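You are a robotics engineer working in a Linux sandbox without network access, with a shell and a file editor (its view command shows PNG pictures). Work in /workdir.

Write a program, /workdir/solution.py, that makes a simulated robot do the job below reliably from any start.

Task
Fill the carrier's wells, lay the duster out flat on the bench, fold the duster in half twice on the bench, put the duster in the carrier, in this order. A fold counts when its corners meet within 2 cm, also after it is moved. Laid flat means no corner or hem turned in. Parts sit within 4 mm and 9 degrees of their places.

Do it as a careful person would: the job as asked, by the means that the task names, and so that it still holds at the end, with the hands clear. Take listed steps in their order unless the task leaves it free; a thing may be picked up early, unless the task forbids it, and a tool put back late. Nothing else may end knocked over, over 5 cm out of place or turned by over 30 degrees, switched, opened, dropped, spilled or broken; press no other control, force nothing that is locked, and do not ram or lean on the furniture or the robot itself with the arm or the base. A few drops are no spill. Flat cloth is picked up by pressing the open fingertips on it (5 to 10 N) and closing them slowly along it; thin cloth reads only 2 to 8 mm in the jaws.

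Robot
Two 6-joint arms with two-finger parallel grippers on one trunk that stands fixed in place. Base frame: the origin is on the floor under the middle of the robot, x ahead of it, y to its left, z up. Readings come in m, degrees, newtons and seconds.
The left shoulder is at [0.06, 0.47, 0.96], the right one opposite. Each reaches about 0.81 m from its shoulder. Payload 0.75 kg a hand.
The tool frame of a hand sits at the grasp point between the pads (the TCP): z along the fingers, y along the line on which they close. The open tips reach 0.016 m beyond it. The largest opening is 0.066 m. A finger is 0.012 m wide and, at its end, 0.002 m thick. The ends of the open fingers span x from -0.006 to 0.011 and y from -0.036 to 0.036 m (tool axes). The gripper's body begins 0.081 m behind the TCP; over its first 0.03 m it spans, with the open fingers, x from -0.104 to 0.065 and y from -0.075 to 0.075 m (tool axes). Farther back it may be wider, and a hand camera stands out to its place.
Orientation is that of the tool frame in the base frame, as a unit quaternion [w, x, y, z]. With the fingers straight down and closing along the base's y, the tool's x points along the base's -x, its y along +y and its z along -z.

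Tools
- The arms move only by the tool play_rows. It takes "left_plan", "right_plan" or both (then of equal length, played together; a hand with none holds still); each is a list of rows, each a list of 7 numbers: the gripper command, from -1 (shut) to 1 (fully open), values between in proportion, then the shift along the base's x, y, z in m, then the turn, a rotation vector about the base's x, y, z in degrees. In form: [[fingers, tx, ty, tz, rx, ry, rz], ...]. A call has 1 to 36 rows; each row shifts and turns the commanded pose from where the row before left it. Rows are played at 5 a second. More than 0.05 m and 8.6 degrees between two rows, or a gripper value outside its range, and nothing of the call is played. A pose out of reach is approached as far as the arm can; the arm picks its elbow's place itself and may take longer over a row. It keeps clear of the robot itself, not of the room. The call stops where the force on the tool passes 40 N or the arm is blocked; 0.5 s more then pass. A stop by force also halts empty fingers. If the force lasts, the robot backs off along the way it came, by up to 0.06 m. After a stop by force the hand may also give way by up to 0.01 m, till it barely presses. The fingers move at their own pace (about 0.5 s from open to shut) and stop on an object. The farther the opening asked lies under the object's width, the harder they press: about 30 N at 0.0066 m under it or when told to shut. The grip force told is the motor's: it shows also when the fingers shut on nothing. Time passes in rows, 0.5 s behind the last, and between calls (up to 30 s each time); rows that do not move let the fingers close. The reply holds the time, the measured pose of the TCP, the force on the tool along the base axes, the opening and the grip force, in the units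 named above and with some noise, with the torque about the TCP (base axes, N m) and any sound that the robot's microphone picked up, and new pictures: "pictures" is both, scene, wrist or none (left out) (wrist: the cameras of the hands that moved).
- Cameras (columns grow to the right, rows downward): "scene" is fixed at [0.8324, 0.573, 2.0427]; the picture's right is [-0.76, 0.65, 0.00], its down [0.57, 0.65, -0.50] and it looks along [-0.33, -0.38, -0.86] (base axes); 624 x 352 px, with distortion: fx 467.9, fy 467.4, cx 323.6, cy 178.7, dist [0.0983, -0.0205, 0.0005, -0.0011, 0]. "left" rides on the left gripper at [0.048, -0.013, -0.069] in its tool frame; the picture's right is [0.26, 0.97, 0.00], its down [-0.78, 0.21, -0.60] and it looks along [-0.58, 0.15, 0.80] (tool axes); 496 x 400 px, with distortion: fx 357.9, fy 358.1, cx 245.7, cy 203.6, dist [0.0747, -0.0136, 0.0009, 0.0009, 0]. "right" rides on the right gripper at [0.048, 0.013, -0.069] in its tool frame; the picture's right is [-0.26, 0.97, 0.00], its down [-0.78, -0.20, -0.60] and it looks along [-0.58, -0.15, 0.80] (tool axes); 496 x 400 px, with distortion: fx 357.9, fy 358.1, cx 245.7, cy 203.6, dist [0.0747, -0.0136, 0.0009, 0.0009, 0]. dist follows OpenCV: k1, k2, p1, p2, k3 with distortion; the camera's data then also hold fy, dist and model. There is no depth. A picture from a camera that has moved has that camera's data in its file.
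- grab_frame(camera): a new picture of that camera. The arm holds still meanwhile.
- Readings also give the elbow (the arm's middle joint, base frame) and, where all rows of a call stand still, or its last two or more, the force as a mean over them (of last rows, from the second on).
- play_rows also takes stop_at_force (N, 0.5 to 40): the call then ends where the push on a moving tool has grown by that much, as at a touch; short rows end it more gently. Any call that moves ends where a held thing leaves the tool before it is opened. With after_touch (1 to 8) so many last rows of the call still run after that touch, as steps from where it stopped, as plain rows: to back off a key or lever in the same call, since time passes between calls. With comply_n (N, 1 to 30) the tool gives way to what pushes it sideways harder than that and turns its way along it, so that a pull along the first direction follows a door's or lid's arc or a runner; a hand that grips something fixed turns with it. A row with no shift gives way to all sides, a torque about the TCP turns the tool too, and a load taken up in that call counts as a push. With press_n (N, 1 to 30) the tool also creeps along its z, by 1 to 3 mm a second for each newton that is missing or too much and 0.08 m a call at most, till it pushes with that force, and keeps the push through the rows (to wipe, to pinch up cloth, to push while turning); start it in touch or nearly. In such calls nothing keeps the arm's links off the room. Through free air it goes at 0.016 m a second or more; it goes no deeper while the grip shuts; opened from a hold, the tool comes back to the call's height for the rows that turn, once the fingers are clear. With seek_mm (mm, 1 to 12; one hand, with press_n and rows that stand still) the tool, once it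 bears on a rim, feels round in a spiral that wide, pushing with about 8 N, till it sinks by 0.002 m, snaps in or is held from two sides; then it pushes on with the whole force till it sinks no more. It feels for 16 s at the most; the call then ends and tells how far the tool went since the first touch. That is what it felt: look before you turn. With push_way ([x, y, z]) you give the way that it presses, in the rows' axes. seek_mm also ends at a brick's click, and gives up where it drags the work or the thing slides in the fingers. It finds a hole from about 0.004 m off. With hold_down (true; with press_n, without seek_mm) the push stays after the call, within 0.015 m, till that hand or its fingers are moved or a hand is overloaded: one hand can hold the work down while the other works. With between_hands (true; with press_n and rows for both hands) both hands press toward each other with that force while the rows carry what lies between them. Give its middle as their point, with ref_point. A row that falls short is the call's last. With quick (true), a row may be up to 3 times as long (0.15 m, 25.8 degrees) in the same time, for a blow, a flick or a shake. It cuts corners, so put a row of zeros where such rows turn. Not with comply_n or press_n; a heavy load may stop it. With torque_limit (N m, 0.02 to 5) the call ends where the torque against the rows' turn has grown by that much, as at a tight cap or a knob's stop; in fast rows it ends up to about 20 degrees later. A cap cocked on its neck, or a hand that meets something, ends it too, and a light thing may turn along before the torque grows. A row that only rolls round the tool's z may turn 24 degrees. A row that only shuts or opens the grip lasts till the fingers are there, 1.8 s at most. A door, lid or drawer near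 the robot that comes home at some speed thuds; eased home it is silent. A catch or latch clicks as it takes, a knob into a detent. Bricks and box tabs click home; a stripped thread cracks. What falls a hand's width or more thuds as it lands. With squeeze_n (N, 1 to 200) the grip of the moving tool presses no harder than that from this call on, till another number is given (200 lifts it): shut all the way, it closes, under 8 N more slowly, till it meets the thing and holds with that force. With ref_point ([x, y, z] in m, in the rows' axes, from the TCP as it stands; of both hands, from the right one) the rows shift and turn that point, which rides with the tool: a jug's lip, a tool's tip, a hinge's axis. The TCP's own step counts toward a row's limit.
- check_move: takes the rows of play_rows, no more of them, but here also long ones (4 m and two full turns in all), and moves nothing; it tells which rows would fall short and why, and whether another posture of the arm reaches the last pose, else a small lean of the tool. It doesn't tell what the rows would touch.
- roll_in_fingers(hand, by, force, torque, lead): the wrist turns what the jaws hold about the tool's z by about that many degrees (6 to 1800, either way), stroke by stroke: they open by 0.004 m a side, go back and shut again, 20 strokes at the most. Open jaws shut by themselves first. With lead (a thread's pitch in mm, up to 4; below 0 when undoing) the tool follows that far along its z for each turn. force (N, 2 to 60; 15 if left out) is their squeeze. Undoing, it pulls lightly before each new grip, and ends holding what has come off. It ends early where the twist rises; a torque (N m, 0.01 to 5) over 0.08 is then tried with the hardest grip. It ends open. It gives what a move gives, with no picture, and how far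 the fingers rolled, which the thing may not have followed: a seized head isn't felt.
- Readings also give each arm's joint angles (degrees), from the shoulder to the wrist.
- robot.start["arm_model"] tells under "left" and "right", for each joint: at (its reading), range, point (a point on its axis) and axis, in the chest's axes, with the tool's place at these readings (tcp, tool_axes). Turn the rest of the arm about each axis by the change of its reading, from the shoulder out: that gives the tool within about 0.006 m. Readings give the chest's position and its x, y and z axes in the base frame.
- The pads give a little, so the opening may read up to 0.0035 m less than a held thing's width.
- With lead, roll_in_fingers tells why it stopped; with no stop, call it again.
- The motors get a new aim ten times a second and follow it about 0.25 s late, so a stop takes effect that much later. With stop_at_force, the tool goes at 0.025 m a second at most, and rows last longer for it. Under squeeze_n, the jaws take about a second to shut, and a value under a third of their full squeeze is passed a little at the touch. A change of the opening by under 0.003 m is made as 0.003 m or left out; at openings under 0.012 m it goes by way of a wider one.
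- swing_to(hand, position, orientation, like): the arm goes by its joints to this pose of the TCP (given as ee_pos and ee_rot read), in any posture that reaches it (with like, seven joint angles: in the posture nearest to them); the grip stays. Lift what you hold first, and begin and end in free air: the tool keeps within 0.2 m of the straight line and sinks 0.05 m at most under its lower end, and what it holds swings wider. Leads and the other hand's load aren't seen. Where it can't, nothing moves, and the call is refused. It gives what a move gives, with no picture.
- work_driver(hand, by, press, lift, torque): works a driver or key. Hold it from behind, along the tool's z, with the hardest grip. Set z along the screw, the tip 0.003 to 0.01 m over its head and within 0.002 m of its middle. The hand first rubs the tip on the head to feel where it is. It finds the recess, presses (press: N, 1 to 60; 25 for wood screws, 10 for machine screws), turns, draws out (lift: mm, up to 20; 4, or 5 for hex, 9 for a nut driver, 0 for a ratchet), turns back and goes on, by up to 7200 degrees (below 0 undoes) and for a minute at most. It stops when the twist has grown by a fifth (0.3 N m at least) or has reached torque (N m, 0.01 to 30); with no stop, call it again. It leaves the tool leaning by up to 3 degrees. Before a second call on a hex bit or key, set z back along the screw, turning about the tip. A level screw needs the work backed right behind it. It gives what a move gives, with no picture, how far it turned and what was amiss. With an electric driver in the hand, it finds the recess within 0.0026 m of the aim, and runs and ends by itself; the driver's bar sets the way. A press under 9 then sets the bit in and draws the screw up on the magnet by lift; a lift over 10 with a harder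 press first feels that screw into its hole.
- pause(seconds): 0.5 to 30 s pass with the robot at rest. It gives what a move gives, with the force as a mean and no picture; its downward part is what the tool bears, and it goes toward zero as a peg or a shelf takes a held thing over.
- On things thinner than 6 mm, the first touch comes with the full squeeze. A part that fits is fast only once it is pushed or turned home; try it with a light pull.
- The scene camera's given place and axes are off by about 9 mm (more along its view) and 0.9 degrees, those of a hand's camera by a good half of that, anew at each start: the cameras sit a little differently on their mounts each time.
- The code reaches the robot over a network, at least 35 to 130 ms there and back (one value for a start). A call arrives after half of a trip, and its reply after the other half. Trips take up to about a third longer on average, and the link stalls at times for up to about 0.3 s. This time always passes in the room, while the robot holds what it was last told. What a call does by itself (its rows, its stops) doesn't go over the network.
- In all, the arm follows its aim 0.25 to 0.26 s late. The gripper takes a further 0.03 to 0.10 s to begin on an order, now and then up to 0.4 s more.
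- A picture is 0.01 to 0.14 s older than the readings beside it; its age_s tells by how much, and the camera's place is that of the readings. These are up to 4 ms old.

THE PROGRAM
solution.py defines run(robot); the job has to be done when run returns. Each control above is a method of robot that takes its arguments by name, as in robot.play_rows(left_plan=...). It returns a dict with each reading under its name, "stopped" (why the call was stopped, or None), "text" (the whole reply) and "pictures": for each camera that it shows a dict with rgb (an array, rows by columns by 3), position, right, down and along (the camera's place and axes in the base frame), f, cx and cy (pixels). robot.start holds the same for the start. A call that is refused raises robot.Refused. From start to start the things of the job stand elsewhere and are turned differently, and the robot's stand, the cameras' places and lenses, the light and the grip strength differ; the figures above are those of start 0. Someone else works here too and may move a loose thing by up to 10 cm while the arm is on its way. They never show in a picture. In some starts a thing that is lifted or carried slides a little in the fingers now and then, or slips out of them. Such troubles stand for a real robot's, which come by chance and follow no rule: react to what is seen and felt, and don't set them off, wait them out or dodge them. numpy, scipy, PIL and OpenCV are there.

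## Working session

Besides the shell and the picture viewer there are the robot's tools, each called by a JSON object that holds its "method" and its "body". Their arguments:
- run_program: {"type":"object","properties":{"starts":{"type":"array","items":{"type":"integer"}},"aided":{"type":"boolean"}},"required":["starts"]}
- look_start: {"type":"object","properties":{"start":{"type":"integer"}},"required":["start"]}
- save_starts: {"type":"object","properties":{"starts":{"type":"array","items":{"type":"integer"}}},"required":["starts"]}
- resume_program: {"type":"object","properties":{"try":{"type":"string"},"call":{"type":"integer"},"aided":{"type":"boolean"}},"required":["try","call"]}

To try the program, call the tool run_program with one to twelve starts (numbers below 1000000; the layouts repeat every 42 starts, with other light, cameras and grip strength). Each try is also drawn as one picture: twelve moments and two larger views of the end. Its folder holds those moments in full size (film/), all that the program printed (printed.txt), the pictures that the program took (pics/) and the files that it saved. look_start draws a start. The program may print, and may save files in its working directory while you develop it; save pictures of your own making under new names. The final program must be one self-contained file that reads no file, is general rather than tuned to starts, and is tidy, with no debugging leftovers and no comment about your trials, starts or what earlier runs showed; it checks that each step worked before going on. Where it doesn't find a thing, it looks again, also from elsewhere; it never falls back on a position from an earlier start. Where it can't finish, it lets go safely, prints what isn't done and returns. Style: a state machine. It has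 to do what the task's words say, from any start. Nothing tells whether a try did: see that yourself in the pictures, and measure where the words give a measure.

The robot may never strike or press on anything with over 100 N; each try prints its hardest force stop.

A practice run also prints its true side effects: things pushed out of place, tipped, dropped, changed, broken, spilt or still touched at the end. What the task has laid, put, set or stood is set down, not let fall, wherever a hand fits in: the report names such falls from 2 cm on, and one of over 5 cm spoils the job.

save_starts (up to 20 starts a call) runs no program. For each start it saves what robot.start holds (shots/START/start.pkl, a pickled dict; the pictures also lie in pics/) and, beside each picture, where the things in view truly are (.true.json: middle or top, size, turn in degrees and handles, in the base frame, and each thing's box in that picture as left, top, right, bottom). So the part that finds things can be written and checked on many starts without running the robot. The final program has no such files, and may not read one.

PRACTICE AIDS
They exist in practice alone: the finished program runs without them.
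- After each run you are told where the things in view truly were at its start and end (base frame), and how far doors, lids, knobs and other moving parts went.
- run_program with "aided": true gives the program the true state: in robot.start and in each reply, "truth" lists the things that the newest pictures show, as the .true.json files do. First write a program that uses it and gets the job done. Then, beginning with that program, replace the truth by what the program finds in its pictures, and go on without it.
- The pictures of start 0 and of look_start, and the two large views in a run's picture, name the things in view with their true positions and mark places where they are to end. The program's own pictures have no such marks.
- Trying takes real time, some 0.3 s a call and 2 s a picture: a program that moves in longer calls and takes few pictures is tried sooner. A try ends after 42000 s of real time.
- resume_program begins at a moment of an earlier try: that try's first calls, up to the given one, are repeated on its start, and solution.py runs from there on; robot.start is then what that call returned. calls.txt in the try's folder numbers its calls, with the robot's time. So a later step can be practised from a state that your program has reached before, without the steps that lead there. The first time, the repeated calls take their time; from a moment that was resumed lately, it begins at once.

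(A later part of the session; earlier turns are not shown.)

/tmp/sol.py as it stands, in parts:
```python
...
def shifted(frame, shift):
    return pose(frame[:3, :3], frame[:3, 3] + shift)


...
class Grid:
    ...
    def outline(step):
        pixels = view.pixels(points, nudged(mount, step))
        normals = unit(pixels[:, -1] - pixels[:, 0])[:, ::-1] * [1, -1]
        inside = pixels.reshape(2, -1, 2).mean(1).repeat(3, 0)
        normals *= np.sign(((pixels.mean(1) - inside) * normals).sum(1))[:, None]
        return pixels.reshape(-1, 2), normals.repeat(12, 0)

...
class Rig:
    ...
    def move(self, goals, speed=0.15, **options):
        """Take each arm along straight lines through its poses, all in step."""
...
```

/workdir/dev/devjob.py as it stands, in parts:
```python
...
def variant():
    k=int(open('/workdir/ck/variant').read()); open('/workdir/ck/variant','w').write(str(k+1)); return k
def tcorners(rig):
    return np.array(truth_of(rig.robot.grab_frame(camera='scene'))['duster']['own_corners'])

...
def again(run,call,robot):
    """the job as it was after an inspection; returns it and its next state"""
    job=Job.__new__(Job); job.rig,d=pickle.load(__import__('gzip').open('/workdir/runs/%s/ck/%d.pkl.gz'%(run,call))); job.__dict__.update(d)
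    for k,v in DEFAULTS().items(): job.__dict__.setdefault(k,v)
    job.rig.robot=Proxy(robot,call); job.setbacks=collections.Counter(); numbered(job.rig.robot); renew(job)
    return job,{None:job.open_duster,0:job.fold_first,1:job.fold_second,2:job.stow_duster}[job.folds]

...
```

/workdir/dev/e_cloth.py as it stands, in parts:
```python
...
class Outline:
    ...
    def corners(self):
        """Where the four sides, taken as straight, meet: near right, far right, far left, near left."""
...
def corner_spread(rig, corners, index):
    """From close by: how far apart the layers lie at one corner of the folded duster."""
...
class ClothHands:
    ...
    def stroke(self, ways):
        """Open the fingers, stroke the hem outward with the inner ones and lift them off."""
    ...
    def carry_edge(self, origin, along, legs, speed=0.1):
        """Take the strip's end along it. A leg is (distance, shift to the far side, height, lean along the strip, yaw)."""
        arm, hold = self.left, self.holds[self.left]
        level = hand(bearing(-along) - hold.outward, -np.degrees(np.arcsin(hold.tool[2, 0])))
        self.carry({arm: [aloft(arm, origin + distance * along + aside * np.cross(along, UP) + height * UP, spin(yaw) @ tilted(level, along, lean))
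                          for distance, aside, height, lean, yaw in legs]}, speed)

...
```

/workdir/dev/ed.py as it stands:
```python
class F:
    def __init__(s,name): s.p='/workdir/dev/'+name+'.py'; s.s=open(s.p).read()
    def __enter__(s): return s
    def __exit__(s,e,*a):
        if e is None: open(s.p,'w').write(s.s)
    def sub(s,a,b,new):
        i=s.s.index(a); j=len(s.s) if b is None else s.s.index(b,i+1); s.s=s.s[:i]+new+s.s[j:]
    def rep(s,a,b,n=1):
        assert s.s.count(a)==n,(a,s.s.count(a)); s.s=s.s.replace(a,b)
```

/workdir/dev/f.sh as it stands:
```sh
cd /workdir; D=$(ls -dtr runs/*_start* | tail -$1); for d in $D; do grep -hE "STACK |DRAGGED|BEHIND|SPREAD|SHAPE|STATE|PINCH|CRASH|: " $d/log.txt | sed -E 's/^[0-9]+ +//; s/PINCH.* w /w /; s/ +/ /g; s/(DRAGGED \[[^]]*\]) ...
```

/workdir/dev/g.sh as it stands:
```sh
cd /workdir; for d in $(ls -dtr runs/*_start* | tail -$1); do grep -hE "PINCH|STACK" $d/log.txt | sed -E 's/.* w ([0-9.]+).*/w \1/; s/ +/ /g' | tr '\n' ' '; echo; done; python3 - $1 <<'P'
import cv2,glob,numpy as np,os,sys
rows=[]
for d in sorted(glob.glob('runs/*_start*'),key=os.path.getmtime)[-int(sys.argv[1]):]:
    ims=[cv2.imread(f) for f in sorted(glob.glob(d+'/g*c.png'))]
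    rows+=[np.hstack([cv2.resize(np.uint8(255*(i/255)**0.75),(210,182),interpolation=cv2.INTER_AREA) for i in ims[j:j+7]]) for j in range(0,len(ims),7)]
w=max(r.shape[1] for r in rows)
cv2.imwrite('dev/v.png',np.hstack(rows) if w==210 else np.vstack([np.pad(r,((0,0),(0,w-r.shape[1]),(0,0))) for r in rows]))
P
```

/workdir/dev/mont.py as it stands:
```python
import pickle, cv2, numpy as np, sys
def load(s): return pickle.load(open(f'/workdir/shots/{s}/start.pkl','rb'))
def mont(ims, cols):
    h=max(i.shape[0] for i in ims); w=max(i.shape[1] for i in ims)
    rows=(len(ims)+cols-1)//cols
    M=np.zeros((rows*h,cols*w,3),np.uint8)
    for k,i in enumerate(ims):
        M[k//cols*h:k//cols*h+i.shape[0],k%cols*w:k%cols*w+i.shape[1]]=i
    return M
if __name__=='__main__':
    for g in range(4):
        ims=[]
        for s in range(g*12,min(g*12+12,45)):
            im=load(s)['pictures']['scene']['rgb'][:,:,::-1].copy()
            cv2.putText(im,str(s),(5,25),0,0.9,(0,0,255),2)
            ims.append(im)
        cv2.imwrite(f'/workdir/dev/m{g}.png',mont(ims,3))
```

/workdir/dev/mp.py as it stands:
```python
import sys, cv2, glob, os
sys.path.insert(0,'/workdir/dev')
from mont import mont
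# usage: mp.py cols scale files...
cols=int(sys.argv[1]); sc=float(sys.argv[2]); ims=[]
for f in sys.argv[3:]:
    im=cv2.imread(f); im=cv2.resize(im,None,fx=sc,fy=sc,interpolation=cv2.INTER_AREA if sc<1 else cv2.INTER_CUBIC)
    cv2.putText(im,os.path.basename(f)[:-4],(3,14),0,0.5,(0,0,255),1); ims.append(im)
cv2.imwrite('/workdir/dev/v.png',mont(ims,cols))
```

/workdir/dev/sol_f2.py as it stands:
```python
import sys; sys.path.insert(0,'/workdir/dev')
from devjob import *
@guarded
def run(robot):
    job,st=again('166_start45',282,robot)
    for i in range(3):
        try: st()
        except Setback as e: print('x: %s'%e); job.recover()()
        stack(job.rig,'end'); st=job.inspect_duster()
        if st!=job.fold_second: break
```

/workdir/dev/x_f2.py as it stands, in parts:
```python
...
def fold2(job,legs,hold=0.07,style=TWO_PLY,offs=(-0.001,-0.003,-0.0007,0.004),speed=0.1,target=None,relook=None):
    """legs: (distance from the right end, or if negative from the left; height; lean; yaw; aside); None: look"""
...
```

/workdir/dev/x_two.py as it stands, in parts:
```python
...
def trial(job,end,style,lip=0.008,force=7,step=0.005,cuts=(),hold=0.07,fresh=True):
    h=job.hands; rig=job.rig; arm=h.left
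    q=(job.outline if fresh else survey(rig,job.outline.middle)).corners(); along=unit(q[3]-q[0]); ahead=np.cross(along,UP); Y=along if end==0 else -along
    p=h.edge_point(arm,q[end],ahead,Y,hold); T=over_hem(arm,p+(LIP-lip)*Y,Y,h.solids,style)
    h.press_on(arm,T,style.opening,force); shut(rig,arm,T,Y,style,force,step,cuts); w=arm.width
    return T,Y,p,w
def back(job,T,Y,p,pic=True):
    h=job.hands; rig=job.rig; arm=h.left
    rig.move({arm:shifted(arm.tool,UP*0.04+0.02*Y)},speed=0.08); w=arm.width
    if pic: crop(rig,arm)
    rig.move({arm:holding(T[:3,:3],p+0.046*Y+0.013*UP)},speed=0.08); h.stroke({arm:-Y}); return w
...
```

{"method": "resume_program", "body": {"try": "166_start45", "call": 282, "aided": true}}

```text
start 45: the program ran to its end; ended at 588 s after 94 calls; force stops 0; side effects: none; picture: runs/192_start45/film.png
truly, at the start (base frame, m): screen spray middle [0.518, -0.439, 0.796], turned -95.0 degrees; contact cleaner middle [0.529, -0.309, 0.791], turned -95.0 degrees; dusting brush middle [0.539, -0.185, 0.784], turned -95.0 degrees; heat paste middle [0.513, -0.503, 0.767], turned -95.0 degrees; solder dispenser middle [0.523, -0.374, 0.775], turned -95.0 degrees; fuse pack middle [0.534, -0.244, 0.77], turned -95.0 degrees; duster middle [0.478, 0.113, 0.761], its own corners [[0.453, 0.121, 0.741], [0.393, 0.057, 0.761], [0.601, 0.076, 0.741], [0.523, 0.215, 0.742]], 24% lying open; carrier top [0.347, -0.264, 0.744], turned -95.0 degrees; house-call carrier middle [0.342, -0.329, 0.757], turned -95.0 degrees; long steel tray middle [0.526, -0.344, 0.746], turned -95.0 degrees
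truly, at the end (base frame, m): screen spray middle [0.407, -0.414, 0.796], turned -54.0 degrees; contact cleaner middle [0.403, -0.477, 0.791], turned -119.0 degrees; dusting brush middle [0.339, -0.408, 0.784], turned -120.0 degrees; heat paste middle [0.335, -0.472, 0.767], turned 141.0 degrees; solder dispenser middle [0.27, -0.402, 0.775], turned -90.0 degrees; fuse pack middle [0.263, -0.464, 0.77], turned -95.0 degrees; duster middle [0.41, 0.193, 0.743], its own corners [[0.355, 0.368, 0.745], [0.326, 0.051, 0.743], [0.316, 0.038, 0.742], [0.355, 0.364, 0.741]], 50% lying open; bench top [0.535, -0.265, 0.74], turned -95.0 degrees; carrier top [0.348, -0.264, 0.744], turned -95.0 degrees; house-call carrier middle [0.342, -0.329, 0.757], turned -95.0 degrees; folded blue t-shirt middle [0.382, -0.738, 0.769], turned -94.0 degrees; folded blue t-shirt middle [0.388, -0.746, 0.749], turned -96.0 degrees; long steel tray middle [0.526, -0.344, 0.746], turned -95.0 degrees
```

```bash
cd /workdir; dev/g.sh 2
```

```text
296 PINCHW 0 0.056 0.01 9.2 3.6 y 359; 316 PINCHW 3 0.056 0.01 3.3 3.0 y 355; 336 PINCHW 0 0.056 0.01 3.0 3.0 y 350; 356 PINCHW 3 0.05 0.01 4.3 3.6 y 349; 376 PINCHW 0 0.05 0.01 10.2 9.9 y 336; 
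296 PINCHW 0 0.056 0.02 7.3 6.9 y 373; 316 PINCHW 3 0.056 0.02 2.3 2.3 y 384; 336 PINCHW 0 0.056 0.02 10.9 10.9 y 374; 356 PINCHW 3 0.064 0.02 2.6 2.3 y 372; 376 PINCHW 0 0.064 0.02 12.5 11.9 y 364; 
```

```bash
cd /workdir/dev; cat > ../solution.py <<'E'
import sys; sys.path.insert(0,'/workdir/dev')
from x_two import *
@guarded
def run(robot):
    job,st=again('166_start45',282,robot); k=variant()
    for i,(end,op,step,lip,tilt) in enumerate([((0,0.056,0.0032,0.008,3.2),(3,0.056,0.0032,0.008,3.2),(0,0.056,0.0032,0.008,2),(3,0.056,0.0032,0.008,2)),((0,0.045,0.005,-0.008,1),(3,0.045,0.005,-0.005,1),(0,0.045,0.005,-0.005,3),(3,0.036,0.005,-0.008,3))][k]):
        style=Pinch(op,1.0,tilt)
        T,Y,p,w=trial(job,end,style,fresh=i==0,step=step,lip=lip)
        print('PINCHW',end,op,step,lip,tilt,'%.1f %.1f'%(w*1e3,back(job,T,Y,p)*1e3),'y %.0f;'%(1e3*tcorners(job.rig)[3,1]))
E
echo 0 > ../ck/variant
```

```text
(no output)
```

{"method": "resume_program", "body": {"try": "166_start45", "call": 282, "aided": true}}

```text
start 45: the program ran to its end; ended at 569 s after 74 calls; force stops 0; side effects: none; picture: runs/193_start45/film.png
truly, at the start (base frame, m): screen spray middle [0.518, -0.439, 0.796], turned -95.0 degrees; contact cleaner middle [0.529, -0.309, 0.791], turned -95.0 degrees; dusting brush middle [0.539, -0.185, 0.784], turned -95.0 degrees; heat paste middle [0.513, -0.503, 0.767], turned -95.0 degrees; solder dispenser middle [0.523, -0.374, 0.775], turned -95.0 degrees; fuse pack middle [0.534, -0.244, 0.77], turned -95.0 degrees; duster middle [0.478, 0.113, 0.761], its own corners [[0.453, 0.121, 0.741], [0.393, 0.057, 0.761], [0.601, 0.076, 0.741], [0.523, 0.215, 0.742]], 24% lying open; carrier top [0.347, -0.264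, 0.744], turned -95.0 degrees; house-call carrier middle [0.342, -0.329, 0.757], turned -95.0 degrees; long steel tray middle [0.526, -0.344, 0.746], turned -95.0 degrees
truly, at the end (base frame, m): screen spray middle [0.407, -0.414, 0.796], turned -54.0 degrees; contact cleaner middle [0.403, -0.477, 0.791], turned -119.0 degrees; dusting brush middle [0.339, -0.408, 0.784], turned -120.0 degrees; heat paste middle [0.335, -0.472, 0.767], turned 141.0 degrees; solder dispenser middle [0.27, -0.402, 0.775], turned -90.0 degrees; fuse pack middle [0.263, -0.464, 0.77], turned -95.0 degrees; duster middle [0.41, 0.204, 0.744], its own corners [[0.366, 0.349, 0.746], [0.315, 0.055, 0.741], [0.319, 0.044, 0.741], [0.361, 0.377, 0.741]], 49% lying open; bench top [0.535, -0.265, 0.74], turned -95.0 degrees; carrier top [0.348, -0.264, 0.744], turned -95.0 degrees; house-call carrier middle [0.342, -0.329, 0.757], turned -95.0 degrees; folded blue t-shirt middle [0.382, -0.738, 0.769], turned -94.0 degrees; folded blue t-shirt middle [0.388, -0.746, 0.749], turned -96.0 degrees; long steel tray middle [0.526, -0.344, 0.746], turned -95.0 degrees
```

{"method": "resume_program", "body": {"try": "166_start45", "call": 282, "aided": true}}

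```text
start 45: the program ran to its end; ended at 562 s after 74 calls; force stops 0; side effects: none; picture: runs/194_start45/film.png
truly, at the start (base frame, m): screen spray middle [0.518, -0.439, 0.796], turned -95.0 degrees; contact cleaner middle [0.529, -0.309, 0.791], turned -95.0 degrees; dusting brush middle [0.539, -0.185, 0.784], turned -95.0 degrees; heat paste middle [0.513, -0.503, 0.767], turned -95.0 degrees; solder dispenser middle [0.523, -0.374, 0.775], turned -95.0 degrees; fuse pack middle [0.534, -0.244, 0.77], turned -95.0 degrees; duster middle [0.478, 0.113, 0.761], its own corners [[0.453, 0.121, 0.741], [0.393, 0.057, 0.761], [0.601, 0.076, 0.741], [0.523, 0.215, 0.742]], 24% lying open; carrier top [0.347, -0.264, 0.744], turned -95.0 degrees; house-call carrier middle [0.342, -0.329, 0.757], turned -95.0 degrees; long steel tray middle [0.526, -0.344, 0.746], turned -95.0 degrees
truly, at the end (base frame, m): screen spray middle [0.407, -0.414, 0.796], turned -54.0 degrees; contact cleaner middle [0.403, -0.477, 0.791], turned -119.0 degrees; dusting brush middle [0.339, -0.408, 0.784], turned -120.0 degrees; heat paste middle [0.335, -0.472, 0.767], turned 141.0 degrees; solder dispenser middle [0.27, -0.402, 0.775], turned -90.0 degrees; fuse pack middle [0.263, -0.464, 0.77], turned -95.0 degrees; duster middle [0.405, 0.171, 0.743], its own corners [[0.352, 0.345, 0.742], [0.316, 0.028, 0.743], [0.313, 0.013, 0.741], [0.354, 0.343, 0.741]], 50% lying open; bench top [0.535, -0.265, 0.74], turned -95.0 degrees; carrier top [0.348, -0.264, 0.744], turned -95.0 degrees; house-call carrier middle [0.342, -0.329, 0.757], turned -95.0 degrees; folded blue t-shirt middle [0.382, -0.738, 0.769], turned -94.0 degrees; folded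 blue t-shirt middle [0.388, -0.746, 0.749], turned -96.0 degrees; long steel tray middle [0.526, -0.344, 0.746], turned -95.0 degrees
```

```bash
cd /workdir; dev/g.sh 2
```

```text
296 PINCHW 0 0.056 0.0032 0.008 3.2 6.9 4.6 y 362; 316 PINCHW 3 0.056 0.0032 0.008 3.2 7.6 3.0 y 375; 336 PINCHW 0 0.056 0.0032 0.008 2 10.6 10.2 y 354; 356 PINCHW 3 0.056 0.0032 0.008 2 9.9 9.6 y 377; 
296 PINCHW 0 0.045 0.005 -0.008 1 8.9 2.0 y 360; 316 PINCHW 3 0.045 0.005 -0.005 1 0.0 0.0 y 353; 336 PINCHW 0 0.045 0.005 -0.005 3 2.3 2.3 y 348; 356 PINCHW 3 0.036 0.005 -0.008 3 0.0 0.0 y 343; 
```

View /workdir/dev/v.png

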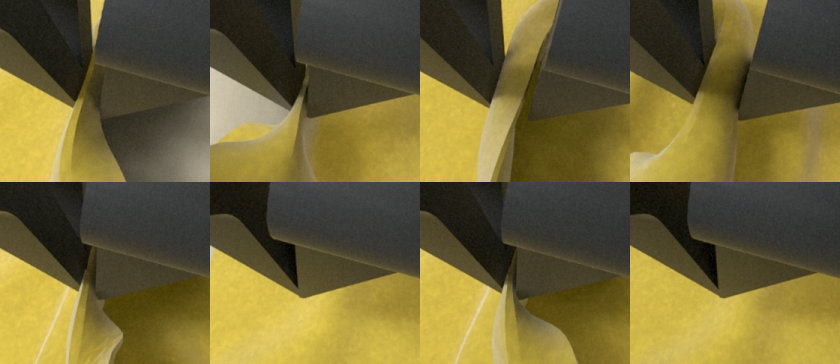

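```bash
cd /workdir/dev; echo 0 > ../ck/variant; cat > ../solution.py <<'E'
import sys; sys.path.insert(0,'/workdir/dev')
from x_f2 import *
@guarded
def run(robot):
    job,st=again('166_start45',282,robot); k=variant(); end=[[(-0.085,0.075,-45),(-0.06,0.055,-35)],[(-0.028,0.018,-30)]]
    if k==0: fold2(job,[[(0.05,0.05,0,0,0.005),(0.065,0.08,-15,0,0.015)],[(0.105,0.105,-35,10,0.028)],[(0.16,0.112,-55,15,0.03)],[(-0.125,0.097,-55,8,0.015)]]+end,hold=0.078,target=0.068)
    if k==1: fold2(job,[[(0.055,0.045,0,0,0.015),(0.07,0.066,-10,10,0.04)],[(0.11,0.088,-30,25,0.052)],[(0.16,0.095,-50,30,0.045)],[(-0.125,0.085,-50,15,0.02)]]+end,target=0.06)
E
```

```text
(no output)
```

{"method": "resume_program", "body": {"try": "166_start45", "call": 282, "aided": true}}

```text
start 45: the program ran to its end; ended at 487 s after 24 calls; force stops 0; side effects: none; picture: runs/195_start45/film.png
truly, at the start (base frame, m): screen spray middle [0.518, -0.439, 0.796], turned -95.0 degrees; contact cleaner middle [0.529, -0.309, 0.791], turned -95.0 degrees; dusting brush middle [0.539, -0.185, 0.784], turned -95.0 degrees; heat paste middle [0.513, -0.503, 0.767], turned -95.0 degrees; solder dispenser middle [0.523, -0.374, 0.775], turned -95.0 degrees; fuse pack middle [0.534, -0.244, 0.77], turned -95.0 degrees; duster middle [0.478, 0.113, 0.761], its own corners [[0.453, 0.121, 0.741], [0.393, 0.057, 0.761], [0.601, 0.076, 0.741], [0.523, 0.215, 0.742]], 24% lying open; carrier top [0.347, -0.264, 0.744], turned -95.0 degrees; house-call carrier middle [0.342, -0.329, 0.757], turned -95.0 degrees; long steel tray middle [0.526, -0.344, 0.746], turned -95.0 degrees
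truly, at the end (base frame, m): screen spray middle [0.407, -0.414, 0.796], turned -54.0 degrees; contact cleaner middle [0.403, -0.477, 0.791], turned -119.0 degrees; dusting brush middle [0.339, -0.408, 0.784], turned -120.0 degrees; heat paste middle [0.335, -0.472, 0.767], turned 141.0 degrees; solder dispenser middle [0.27, -0.402, 0.775], turned -90.0 degrees; fuse pack middle [0.263, -0.464, 0.77], turned -95.0 degrees; duster middle [0.421, 0.279, 0.746], its own corners [[0.349, 0.36, 0.743], [0.405, 0.323, 0.743], [0.371, 0.36, 0.744], [0.35, 0.358, 0.741]], 25% lying open; bench top [0.535, -0.265, 0.74], turned -95.0 degrees; carrier top [0.348, -0.264, 0.744], turned -95.0 degrees; blue lead middle [0.464, 0.528, 0.743]; blue plug middle [0.333, 0.54, 0.746], turned -95.0 degrees; white lead middle [0.468, 0.583, 0.743]; blue plug middle [0.594, 0.518, 0.746], turned -95.0 degrees; white plug middle [0.602, 0.573, 0.746], turned -95.0 degrees; yellow lead middle [0.473, 0.638, 0.743]; yellow plug middle [0.598, 0.628, 0.746], turned -95.0 degrees
```

{"method": "resume_program", "body": {"try": "166_start45", "call": 282, "aided": true}}

```text
start 45: the program ran to its end; ended at 487 s after 24 calls; force stops 0; side effects: none; picture: runs/196_start45/film.png
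truly, at the start (base frame, m): screen spray middle [0.518, -0.439, 0.796], turned -95.0 degrees; contact cleaner middle [0.529, -0.309, 0.791], turned -95.0 degrees; dusting brush middle [0.539, -0.185, 0.784], turned -95.0 degrees; heat paste middle [0.513, -0.503, 0.767], turned -95.0 degrees; solder dispenser middle [0.523, -0.374, 0.775], turned -95.0 degrees; fuse pack middle [0.534, -0.244, 0.77], turned -95.0 degrees; duster middle [0.478, 0.113, 0.761], its own corners [[0.453, 0.121, 0.741], [0.393, 0.057, 0.761], [0.601, 0.076, 0.741], [0.523, 0.215, 0.742]], 24% lying open; carrier top [0.347, -0.264, 0.744], turned -95.0 degrees; house-call carrier middle [0.342, -0.329, 0.757], turned -95.0 degrees; long steel tray middle [0.526, -0.344, 0.746], turned -95.0 degrees
truly, at the end (base frame, m): screen spray middle [0.407, -0.414, 0.796], turned -54.0 degrees; contact cleaner middle [0.403, -0.477, 0.791], turned -119.0 degrees; dusting brush middle [0.339, -0.408, 0.784], turned -120.0 degrees; heat paste middle [0.335, -0.472, 0.767], turned 141.0 degrees; solder dispenser middle [0.27, -0.402, 0.775], turned -90.0 degrees; fuse pack middle [0.263, -0.464, 0.77], turned -95.0 degrees; duster middle [0.42, 0.31, 0.745], its own corners [[0.344, 0.378, 0.743], [0.376, 0.398, 0.749], [0.366, 0.406, 0.742], [0.345, 0.377, 0.741]], 28% lying open; bench top [0.535, -0.265, 0.74], turned -95.0 degrees; carrier top [0.348, -0.264, 0.744], turned -95.0 degrees; blue lead middle [0.464, 0.528, 0.743]; blue plug middle [0.333, 0.54, 0.746], turned -95.0 degrees; white lead middle [0.468, 0.583, 0.743]; blue plug middle [0.594, 0.518, 0.746], turned -95.0 degrees; yellow lead middle [0.473, 0.638, 0.743]; white plug middle [0.602, 0.573, 0.746], turned -95.0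 degrees; yellow plug middle [0.598, 0.628, 0.746], turned -95.0 degrees
```

```bash
cd /workdir; dev/g.sh 2 | sed -E 's/[0-9]+ PINCHDRAG//g'
```

```text
w 2.6  [ -3 -18]  [ -4 -18]  [ -3 -18]  [ -3 -18]  [ -3 -18]  [ -4 -17] 306 STACK end max 67 xy 67 [350 358 1] rel [-1 2 2] [ 55 -35 2] [21 2 3] 
w 2.6  [-13 -25]  [-13 -25]  [-13 -25]  [-13 -25]  [-13 -25]  [-9 2] 306 STACK end max 38 xy 38 [345 377 1] rel [-1 1 2] [31 21 8] [21 29 1] 
```

View /workdir/dev/v.png

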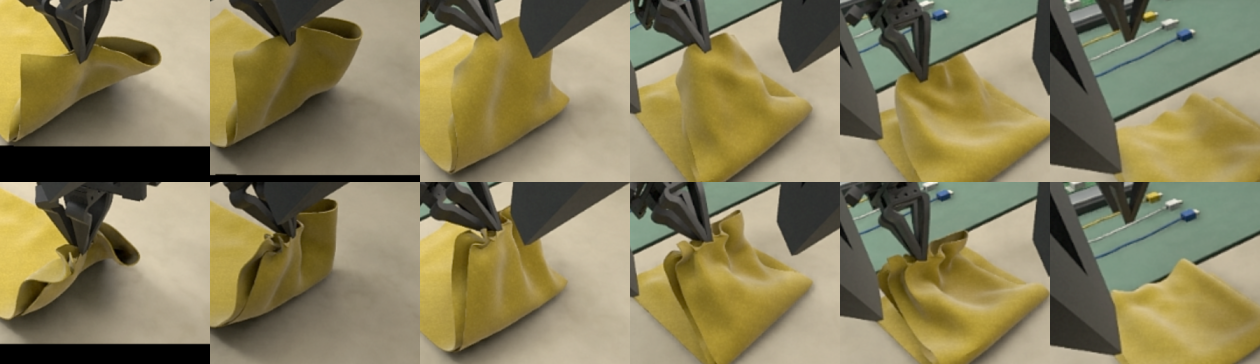

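```bash
cd /workdir/dev; echo 0 > ../ck/variant; cat > ../solution.py <<'E'
import sys; sys.path.insert(0,'/workdir/dev')
from x_f2 import *
@guarded
def run(robot):
    job,st=again('166_start45',282,robot); k=variant(); first=[[(0.05,0.05,0,0,0.005),(0.065,0.08,-15,0,0.015)]]
    if k==0: fold2(job,first+[[(0.105,0.103,-30,5,0.022)],[(0.16,0.092,-25,5,0.015)],[(-0.125,0.068,-20,0,0.005)],[(-0.085,0.045,-20)],[(-0.045,0.02,-25)]],hold=0.078,target=0.07)
    if k==1: fold2(job,first+[[(0.105,0.103,-30,5,0.022)],[(0.16,0.105,-15,5,0.015)],[(-0.125,0.088,0,0,0.005)],[(-0.08,0.06,0)],[(-0.045,0.02,-15)]],hold=0.078,target=0.07)
E
```

```text
(no output)
```

{"method": "resume_program", "body": {"try": "166_start45", "call": 282, "aided": true}}

```text
start 45: the program ran to its end; ended at 487 s after 24 calls; force stops 0; side effects: none; picture: runs/197_start45/film.png
truly, at the start (base frame, m): screen spray middle [0.518, -0.439, 0.796], turned -95.0 degrees; contact cleaner middle [0.529, -0.309, 0.791], turned -95.0 degrees; dusting brush middle [0.539, -0.185, 0.784], turned -95.0 degrees; heat paste middle [0.513, -0.503, 0.767], turned -95.0 degrees; solder dispenser middle [0.523, -0.374, 0.775], turned -95.0 degrees; fuse pack middle [0.534, -0.244, 0.77], turned -95.0 degrees; duster middle [0.478, 0.113, 0.761], its own corners [[0.453, 0.121, 0.741], [0.393, 0.057, 0.761], [0.601, 0.076, 0.741], [0.523, 0.215, 0.742]], 24% lying open; carrier top [0.347, -0.264, 0.744], turned -95.0 degrees; house-call carrier middle [0.342, -0.329, 0.757], turned -95.0 degrees; long steel tray middle [0.526, -0.344, 0.746], turned -95.0 degrees
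truly, at the end (base frame, m): screen spray middle [0.407, -0.414, 0.796], turned -54.0 degrees; contact cleaner middle [0.403, -0.477, 0.791], turned -119.0 degrees; dusting brush middle [0.339, -0.408, 0.784], turned -120.0 degrees; heat paste middle [0.335, -0.472, 0.767], turned 141.0 degrees; solder dispenser middle [0.27, -0.402, 0.775], turned -90.0 degrees; fuse pack middle [0.263, -0.464, 0.77], turned -95.0 degrees; duster middle [0.42, 0.274, 0.745], its own corners [[0.35, 0.362, 0.742], [0.387, 0.306, 0.743], [0.346, 0.352, 0.743], [0.351, 0.36, 0.741]], 26% lying open; bench top [0.535, -0.265, 0.74], turned -95.0 degrees; carrier top [0.348, -0.264, 0.744], turned -95.0 degrees; blue lead middle [0.464, 0.528, 0.743]; blue plug middle [0.333, 0.54, 0.746], turned -95.0 degrees; white lead middle [0.468, 0.583, 0.743]; blue plug middle [0.594, 0.518, 0.746], turned -95.0 degrees; white plug middle [0.602, 0.573, 0.746], turned -95.0 degrees; yellow lead middle [0.473, 0.638, 0.743]
```

{"method": "resume_program", "body": {"try": "166_start45", "call": 282, "aided": true}}

```text
start 45: the program ran to its end; ended at 487 s after 24 calls; force stops 0; side effects: none; picture: runs/198_start45/film.png
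truly, at the start (base frame, m): screen spray middle [0.518, -0.439, 0.796], turned -95.0 degrees; contact cleaner middle [0.529, -0.309, 0.791], turned -95.0 degrees; dusting brush middle [0.539, -0.185, 0.784], turned -95.0 degrees; heat paste middle [0.513, -0.503, 0.767], turned -95.0 degrees; solder dispenser middle [0.523, -0.374, 0.775], turned -95.0 degrees; fuse pack middle [0.534, -0.244, 0.77], turned -95.0 degrees; duster middle [0.478, 0.113, 0.761], its own corners [[0.453, 0.121, 0.741], [0.393, 0.057, 0.761], [0.601, 0.076, 0.741], [0.523, 0.215, 0.742]], 24% lying open; carrier top [0.347, -0.264, 0.744], turned -95.0 degrees; house-call carrier middle [0.342, -0.329, 0.757], turned -95.0 degrees; long steel tray middle [0.526, -0.344, 0.746], turned -95.0 degrees
truly, at the end (base frame, m): screen spray middle [0.407, -0.414, 0.796], turned -54.0 degrees; contact cleaner middle [0.403, -0.477, 0.791], turned -119.0 degrees; dusting brush middle [0.339, -0.408, 0.784], turned -120.0 degrees; heat paste middle [0.335, -0.472, 0.767], turned 141.0 degrees; solder dispenser middle [0.27, -0.402, 0.775], turned -90.0 degrees; fuse pack middle [0.263, -0.464, 0.77], turned -95.0 degrees; duster middle [0.418, 0.271, 0.746], its own corners [[0.349, 0.36, 0.743], [0.393, 0.313, 0.743], [0.369, 0.346, 0.745], [0.35, 0.358, 0.741]], 26% lying open; bench top [0.535, -0.265, 0.74], turned -95.0 degrees; carrier top [0.348, -0.264, 0.744], turned -95.0 degrees; blue lead middle [0.464, 0.528, 0.743]; blue plug middle [0.333, 0.54, 0.746], turned -95.0 degrees; white lead middle [0.468, 0.583, 0.743]; blue plug middle [0.594, 0.518, 0.746], turned -95.0 degrees; white plug middle [0.602, 0.573, 0.746], turned -95.0 degrees; yellow lead middle [0.473, 0.638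, 0.743]
```

```bash
cd /workdir; dev/g.sh 2 | sed -E 's/[0-9]+ PINCHDRAG//g'
```

```text
w 2.6  [ -3 -15]  [ -3 -15]  [ -3 -15]  [ -3 -15]  [ -3 -15]  [ -3 -15] 306 STACK end max 67 xy 67 [351 360 1] rel [-1 2 1] [ 36 -54 2] [-5 -8 2] 
w 2.6  [ -3 -17]  [ -3 -17]  [ -3 -17]  [ -3 -17]  [ -3 -17]  [ -4 -17] 306 STACK end max 64 xy 64 [350 358 1] rel [-1 2 2] [ 43 -45 2] [ 19 -12 4] 
```

View /workdir/dev/v.png

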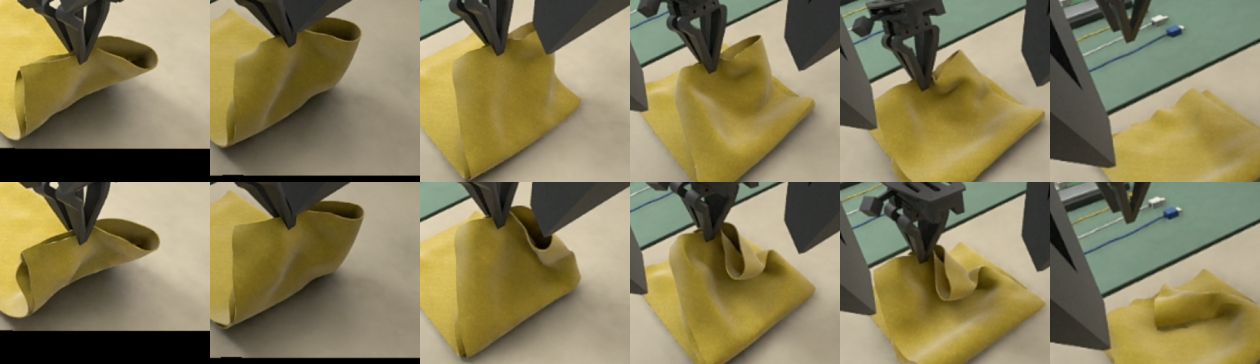

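```bash
cd /workdir/dev; echo 0 > ../ck/variant; cat > ../solution.py <<'E'
import sys; sys.path.insert(0,'/workdir/dev')
from x_f2 import *
@guarded
def run(robot):
    job,st=again('166_start45',282,robot); k=variant()
    if k==0: fold2(job,[[(0.05,0.05,0,8,0.005),(0.065,0.08,-15,15,0.015)],[(0.105,0.103,-30,20,0.024)],[(0.16,0.092,-30,20,0.02)],[(-0.125,0.068,-25,15,0.008)],[(-0.085,0.045,-25,8)],[(-0.04,0.02,-25)]],hold=0.068,target=0.061)
    if k==1: fold2(job,[[(0.05,0.05,0,4,0.006),(0.065,0.08,-15,8,0.02)],[(0.105,0.103,-30,12,0.03)],[(0.16,0.095,-35,12,0.028)],[(-0.125,0.07,-30,10,0.012)],[(-0.085,0.045,-25,5)],[(-0.04,0.02,-25)]],hold=0.056,target=0.049)
E
```

```text
(no output)
```

{"method": "resume_program", "body": {"try": "166_start45", "call": 282, "aided": true}}

```text
start 45: the program ran to its end; ended at 487 s after 24 calls; force stops 0; side effects: none; picture: runs/199_start45/film.png
truly, at the start (base frame, m): screen spray middle [0.518, -0.439, 0.796], turned -95.0 degrees; contact cleaner middle [0.529, -0.309, 0.791], turned -95.0 degrees; dusting brush middle [0.539, -0.185, 0.784], turned -95.0 degrees; heat paste middle [0.513, -0.503, 0.767], turned -95.0 degrees; solder dispenser middle [0.523, -0.374, 0.775], turned -95.0 degrees; fuse pack middle [0.534, -0.244, 0.77], turned -95.0 degrees; duster middle [0.478, 0.113, 0.761], its own corners [[0.453, 0.121, 0.741], [0.393, 0.057, 0.761], [0.601, 0.076, 0.741], [0.523, 0.215, 0.742]], 24% lying open; carrier top [0.347, -0.264, 0.744], turned -95.0 degrees; house-call carrier middle [0.342, -0.329, 0.757], turned -95.0 degrees; long steel tray middle [0.526, -0.344, 0.746], turned -95.0 degrees
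truly, at the end (base frame, m): screen spray middle [0.407, -0.414, 0.796], turned -54.0 degrees; contact cleaner middle [0.403, -0.477, 0.791], turned -119.0 degrees; dusting brush middle [0.339, -0.408, 0.784], turned -120.0 degrees; heat paste middle [0.335, -0.472, 0.767], turned 141.0 degrees; solder dispenser middle [0.27, -0.402, 0.775], turned -90.0 degrees; fuse pack middle [0.263, -0.464, 0.77], turned -95.0 degrees; duster middle [0.418, 0.277, 0.745], its own corners [[0.349, 0.363, 0.743], [0.352, 0.353, 0.753], [0.351, 0.357, 0.757], [0.349, 0.361, 0.741]], 26% lying open; bench top [0.535, -0.265, 0.74], turned -95.0 degrees; carrier top [0.348, -0.264, 0.744], turned -95.0 degrees; blue lead middle [0.464, 0.528, 0.743]; blue plug middle [0.333, 0.54, 0.746], turned -95.0 degrees; white lead middle [0.468, 0.583, 0.743]; blue plug middle [0.594, 0.518, 0.746], turned -95.0 degrees; white plug middle [0.602, 0.573, 0.746], turned -95.0 degrees; yellow lead middle [0.473, 0.638, 0.743]; yellow plug middle [0.598, 0.628, 0.746], turned -95.0 degrees
```

{"method": "resume_program", "body": {"try": "166_start45", "call": 282, "aided": true}}

```text
start 45: the program ran to its end; ended at 486 s after 24 calls; force stops 0; side effects: none; picture: runs/200_start45/film.png
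truly, at the start (base frame, m): screen spray middle [0.518, -0.439, 0.796], turned -95.0 degrees; contact cleaner middle [0.529, -0.309, 0.791], turned -95.0 degrees; dusting brush middle [0.539, -0.185, 0.784], turned -95.0 degrees; heat paste middle [0.513, -0.503, 0.767], turned -95.0 degrees; solder dispenser middle [0.523, -0.374, 0.775], turned -95.0 degrees; fuse pack middle [0.534, -0.244, 0.77], turned -95.0 degrees; duster middle [0.478, 0.113, 0.761], its own corners [[0.453, 0.121, 0.741], [0.393, 0.057, 0.761], [0.601, 0.076, 0.741], [0.523, 0.215, 0.742]], 24% lying open; carrier top [0.347, -0.264, 0.744], turned -95.0 degrees; house-call carrier middle [0.342, -0.329, 0.757], turned -95.0 degrees; long steel tray middle [0.526, -0.344, 0.746], turned -95.0 degrees
truly, at the end (base frame, m): screen spray middle [0.407, -0.414, 0.796], turned -54.0 degrees; contact cleaner middle [0.403, -0.477, 0.791], turned -119.0 degrees; dusting brush middle [0.339, -0.408, 0.784], turned -120.0 degrees; heat paste middle [0.335, -0.472, 0.767], turned 141.0 degrees; solder dispenser middle [0.27, -0.402, 0.775], turned -90.0 degrees; fuse pack middle [0.263, -0.464, 0.77], turned -95.0 degrees; duster middle [0.414, 0.275, 0.746], its own corners [[0.346, 0.361, 0.742], [0.343, 0.359, 0.753], [0.346, 0.358, 0.751], [0.347, 0.359, 0.741]], 27% lying open; bench top [0.535, -0.265, 0.74], turned -95.0 degrees; carrier top [0.348, -0.264, 0.744], turned -95.0 degrees; blue lead middle [0.464, 0.528, 0.743]; blue plug middle [0.333, 0.54, 0.746], turned -95.0 degrees; white lead middle [0.468, 0.583, 0.743]; blue plug middle [0.594, 0.518, 0.746], turned -95.0 degrees; yellow lead middle [0.473, 0.638, 0.743]; white plug middle [0.602, 0.573, 0.746], turned -95.0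 degrees; yellow plug middle [0.598, 0.628, 0.746], turned -95.0 degrees
```

```bash
cd /workdir; dev/g.sh 2 | sed -E 's/[0-9]+ PINCHDRAG//g'
```

```text
w 2.6  [ -5 -17]  [ -5 -17]  [ -5 -17]  [ -5 -17]  [ -5 -17]  [ -5 -14] 306 STACK end max 17 xy 10 [349 361 1] rel [0 2 2] [ 3 -8 12] [ 2 -4 16] 
w 2.6  [ -6 -18]  [ -6 -18]  [ -6 -18]  [ -6 -18]  [ -6 -18]  [ -7 -16] 306 STACK end max 13 xy 4 [347 359 1] rel [-1 2 1] [-4 0 12] [-1 -1 10] 
```

View /workdir/dev/v.png

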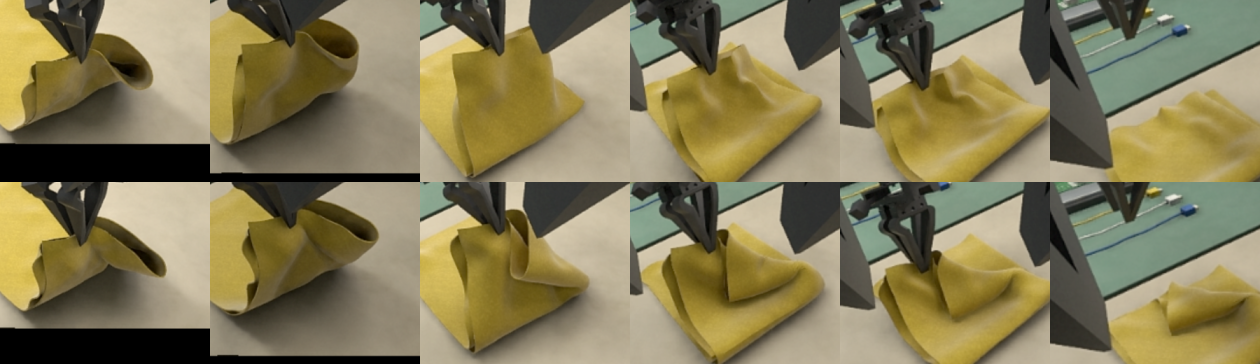

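```bash
cd /workdir/dev; cat > /tmp/e.py <<'E'
from ed import F
with F('e_cloth') as f:
    f.rep("[(0.062, 0.012, 0.055, 0, 0)])","[(0.052, 0.006, 0.052, 0, 8)])")
    f.rep("corners[0], ahead, along, 0.07)","corners[0], ahead, along, 0.068)")
    f.rep("corners[3], ahead, -along, 0.066)","corners[3], ahead, -along, 0.065)")
    f.rep("[(0.08, 0.027, 0.07, -10, 10), (0.12, 0.033, 0.085, -30, 20)]","[(0.065, 0.016, 0.08, -15, 15), (0.105, 0.027, 0.103, -32, 20)]")
    f.rep("left = left + 0.7 * dragged","left = left + dragged")
    f.sub("        self.carry_edge(left, along, [(-0.16","        self.stroke({arm: along})","""        self.carry_edge(left, along, [(-0.153, 0.032, 0.092, -32, 20), (-0.108, 0.026, 0.068, -25, 15), (-0.068, 0.02, 0.043, -25, 8)])
        self.carry_edge(left, along, [(-0.033, 0.014, 0.023, -25, 0), (-0.022, 0, 0.02, -25, 0)], speed=0.05)
""")
    f.rep("rig.move({arm: shifted(tool, 0.012 * (UP + inward))}, speed=0.08)","rig.move({arm: shifted(tools[-1], 0.012 * UP)}, speed=0.08)")
E
PYTHONPATH=. python3 /tmp/e.py; cat >> sol_f2.py <<'E'
    print('SPREAD rumpled %.1f'%(job.outline.rumpled*1e4)); corner_spread(job.rig,job.outline.corners(),2)
E
cp sol_f2.py ../solution.py; sed -i 's/do ls $d\/top\*_\[2N\]\*.png; done/do ls $d\/top*_[2N]*.png | tail -1; ls $d\/top*spread* | tail -1; done/' f.sh
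```

```text
(no output)
```

{"method": "resume_program", "body": {"try": "166_start45", "call": 282, "aided": true}}

```text
start 45: the program ran to its end; ended at 502 s after 29 calls; force stops 0; side effects: none; picture: runs/201_start45/film.png
truly, at the start (base frame, m): screen spray middle [0.518, -0.439, 0.796], turned -95.0 degrees; contact cleaner middle [0.529, -0.309, 0.791], turned -95.0 degrees; dusting brush middle [0.539, -0.185, 0.784], turned -95.0 degrees; heat paste middle [0.513, -0.503, 0.767], turned -95.0 degrees; solder dispenser middle [0.523, -0.374, 0.775], turned -95.0 degrees; fuse pack middle [0.534, -0.244, 0.77], turned -95.0 degrees; duster middle [0.478, 0.113, 0.761], its own corners [[0.453, 0.121, 0.741], [0.393, 0.057, 0.761], [0.601, 0.076, 0.741], [0.523, 0.215, 0.742]], 24% lying open; carrier top [0.347, -0.264, 0.744], turned -95.0 degrees; house-call carrier middle [0.342, -0.329, 0.757], turned -95.0 degrees; long steel tray middle [0.526, -0.344, 0.746], turned -95.0 degrees
truly, at the end (base frame, m): screen spray middle [0.407, -0.414, 0.796], turned -54.0 degrees; contact cleaner middle [0.403, -0.477, 0.791], turned -119.0 degrees; dusting brush middle [0.339, -0.408, 0.784], turned -120.0 degrees; heat paste middle [0.335, -0.472, 0.767], turned 141.0 degrees; solder dispenser middle [0.27, -0.402, 0.775], turned -90.0 degrees; fuse pack middle [0.263, -0.464, 0.77], turned -95.0 degrees; duster middle [0.419, 0.277, 0.745], its own corners [[0.347, 0.36, 0.743], [0.349, 0.354, 0.755], [0.357, 0.357, 0.75], [0.349, 0.359, 0.741]], 26% lying open; bench top [0.535, -0.265, 0.74], turned -95.0 degrees; carrier top [0.348, -0.264, 0.744], turned -95.0 degrees; blue plug middle [0.594, 0.518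, 0.746], turned -95.0 degrees; house-call carrier middle [0.342, -0.329, 0.757], turned -95.0 degrees; folded blue t-shirt middle [0.382, -0.738, 0.769], turned -94.0 degrees; folded blue t-shirt middle [0.388, -0.746, 0.749], turned -96.0 degrees; long steel tray middle [0.526, -0.344, 0.746], turned -95.0 degrees
```

{"method": "resume_program", "body": {"try": "166_start45", "call": 282, "aided": true}}

```text
start 45: the program ran to its end; ended at 501 s after 29 calls; force stops 0; side effects: none; picture: runs/202_start45/film.png
truly, at the start (base frame, m): screen spray middle [0.518, -0.439, 0.796], turned -95.0 degrees; contact cleaner middle [0.529, -0.309, 0.791], turned -95.0 degrees; dusting brush middle [0.539, -0.185, 0.784], turned -95.0 degrees; heat paste middle [0.513, -0.503, 0.767], turned -95.0 degrees; solder dispenser middle [0.523, -0.374, 0.775], turned -95.0 degrees; fuse pack middle [0.534, -0.244, 0.77], turned -95.0 degrees; duster middle [0.478, 0.113, 0.761], its own corners [[0.453, 0.121, 0.741], [0.393, 0.057, 0.761], [0.601, 0.076, 0.741], [0.523, 0.215, 0.742]], 24% lying open; carrier top [0.347, -0.264, 0.744], turned -95.0 degrees; house-call carrier middle [0.342, -0.329, 0.757], turned -95.0 degrees; long steel tray middle [0.526, -0.344, 0.746], turned -95.0 degrees
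truly, at the end (base frame, m): screen spray middle [0.407, -0.414, 0.796], turned -54.0 degrees; contact cleaner middle [0.403, -0.477, 0.791], turned -119.0 degrees; dusting brush middle [0.339, -0.408, 0.784], turned -120.0 degrees; heat paste middle [0.335, -0.472, 0.767], turned 141.0 degrees; solder dispenser middle [0.27, -0.402, 0.775], turned -90.0 degrees; fuse pack middle [0.263, -0.464, 0.77], turned -95.0 degrees; duster middle [0.421, 0.276, 0.745], its own corners [[0.348, 0.361, 0.743], [0.351, 0.352, 0.753], [0.355, 0.355, 0.752], [0.349, 0.36, 0.741]], 25% lying open; bench top [0.535, -0.265, 0.74], turned -95.0 degrees; carrier top [0.348, -0.264, 0.744], turned -95.0 degrees; blue plug middle [0.594, 0.518, 0.746], turned -95.0 degrees; house-call carrier middle [0.342, -0.329, 0.757], turned -95.0 degrees; folded blue t-shirt middle [0.382, -0.738, 0.769], turned -94.0 degrees; folded blue t-shirt middle [0.388, -0.746, 0.749], turned -96.0 degrees; long steel tray middle [0.526, -0.344, 0.746], turned -95.0 degrees
```

```bash
cd /workdir; dev/f.sh 2 0.7
```

```text
w 2.6  BEHIND 5 53 DRAGGED [ -4 -16] STACK end max 15 xy 10 [349 359 1] rel [-2 1 2] [ 0 -5 14] [ 8 -2 9]  sides [170 170 175 171] corners [ -8 -2 -8 -10] strays [-2 -2 -5 -6] [2 6 3 3] SPREAD 3 17 STATE folds None t=499 SPREAD rumpled 2.4 SPREAD 2 15 
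w 2.3  BEHIND 0 55 DRAGGED [ -4 -15] STACK end max 15 xy 9 [349 360 1] rel [-1 1 2] [ 2 -8 12] [ 6 -5 11]  sides [171 167 169 169] corners [-8 -1 -3 -6] strays [-2 -2 -2 -3] [2 5 2 3] SPREAD 3 8 STATE folds 2 t=499 SPREAD rumpled 0.0 SPREAD 2 9 ls: cannot access 'runs/201_start45/top*spread*': No such file or directory
ls: cannot access 'runs/202_start45/top*spread*': No such file or directory
```

View /workdir/dev/v.png

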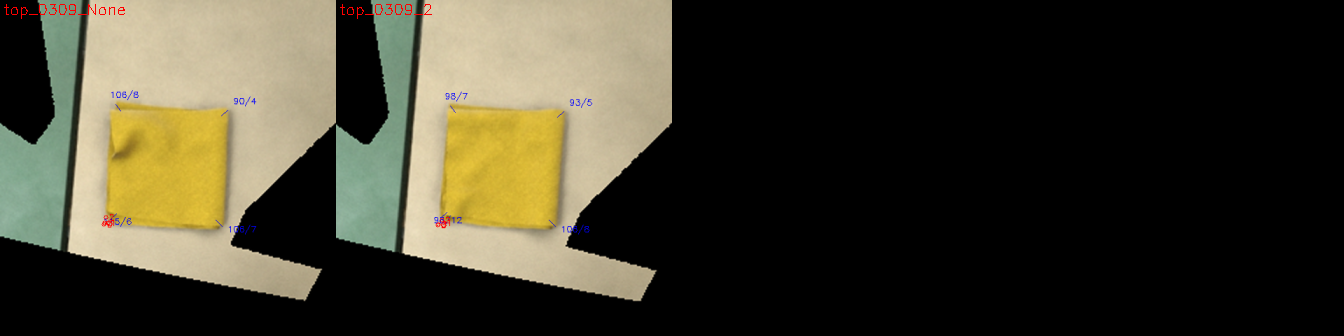

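```bash
cd /workdir; ls runs/201*/ | tr '\n' ' '; python3 dev/mp.py 4 1.1 runs/20[12]*/*spread*
```

```text
calls.txt ck film film.png log.txt near_0288_watch.png near_0298_watch.png near_0309_spread.png near_0311_spread.png outl pics printed.txt solution.py top_0309_None.png views 
```

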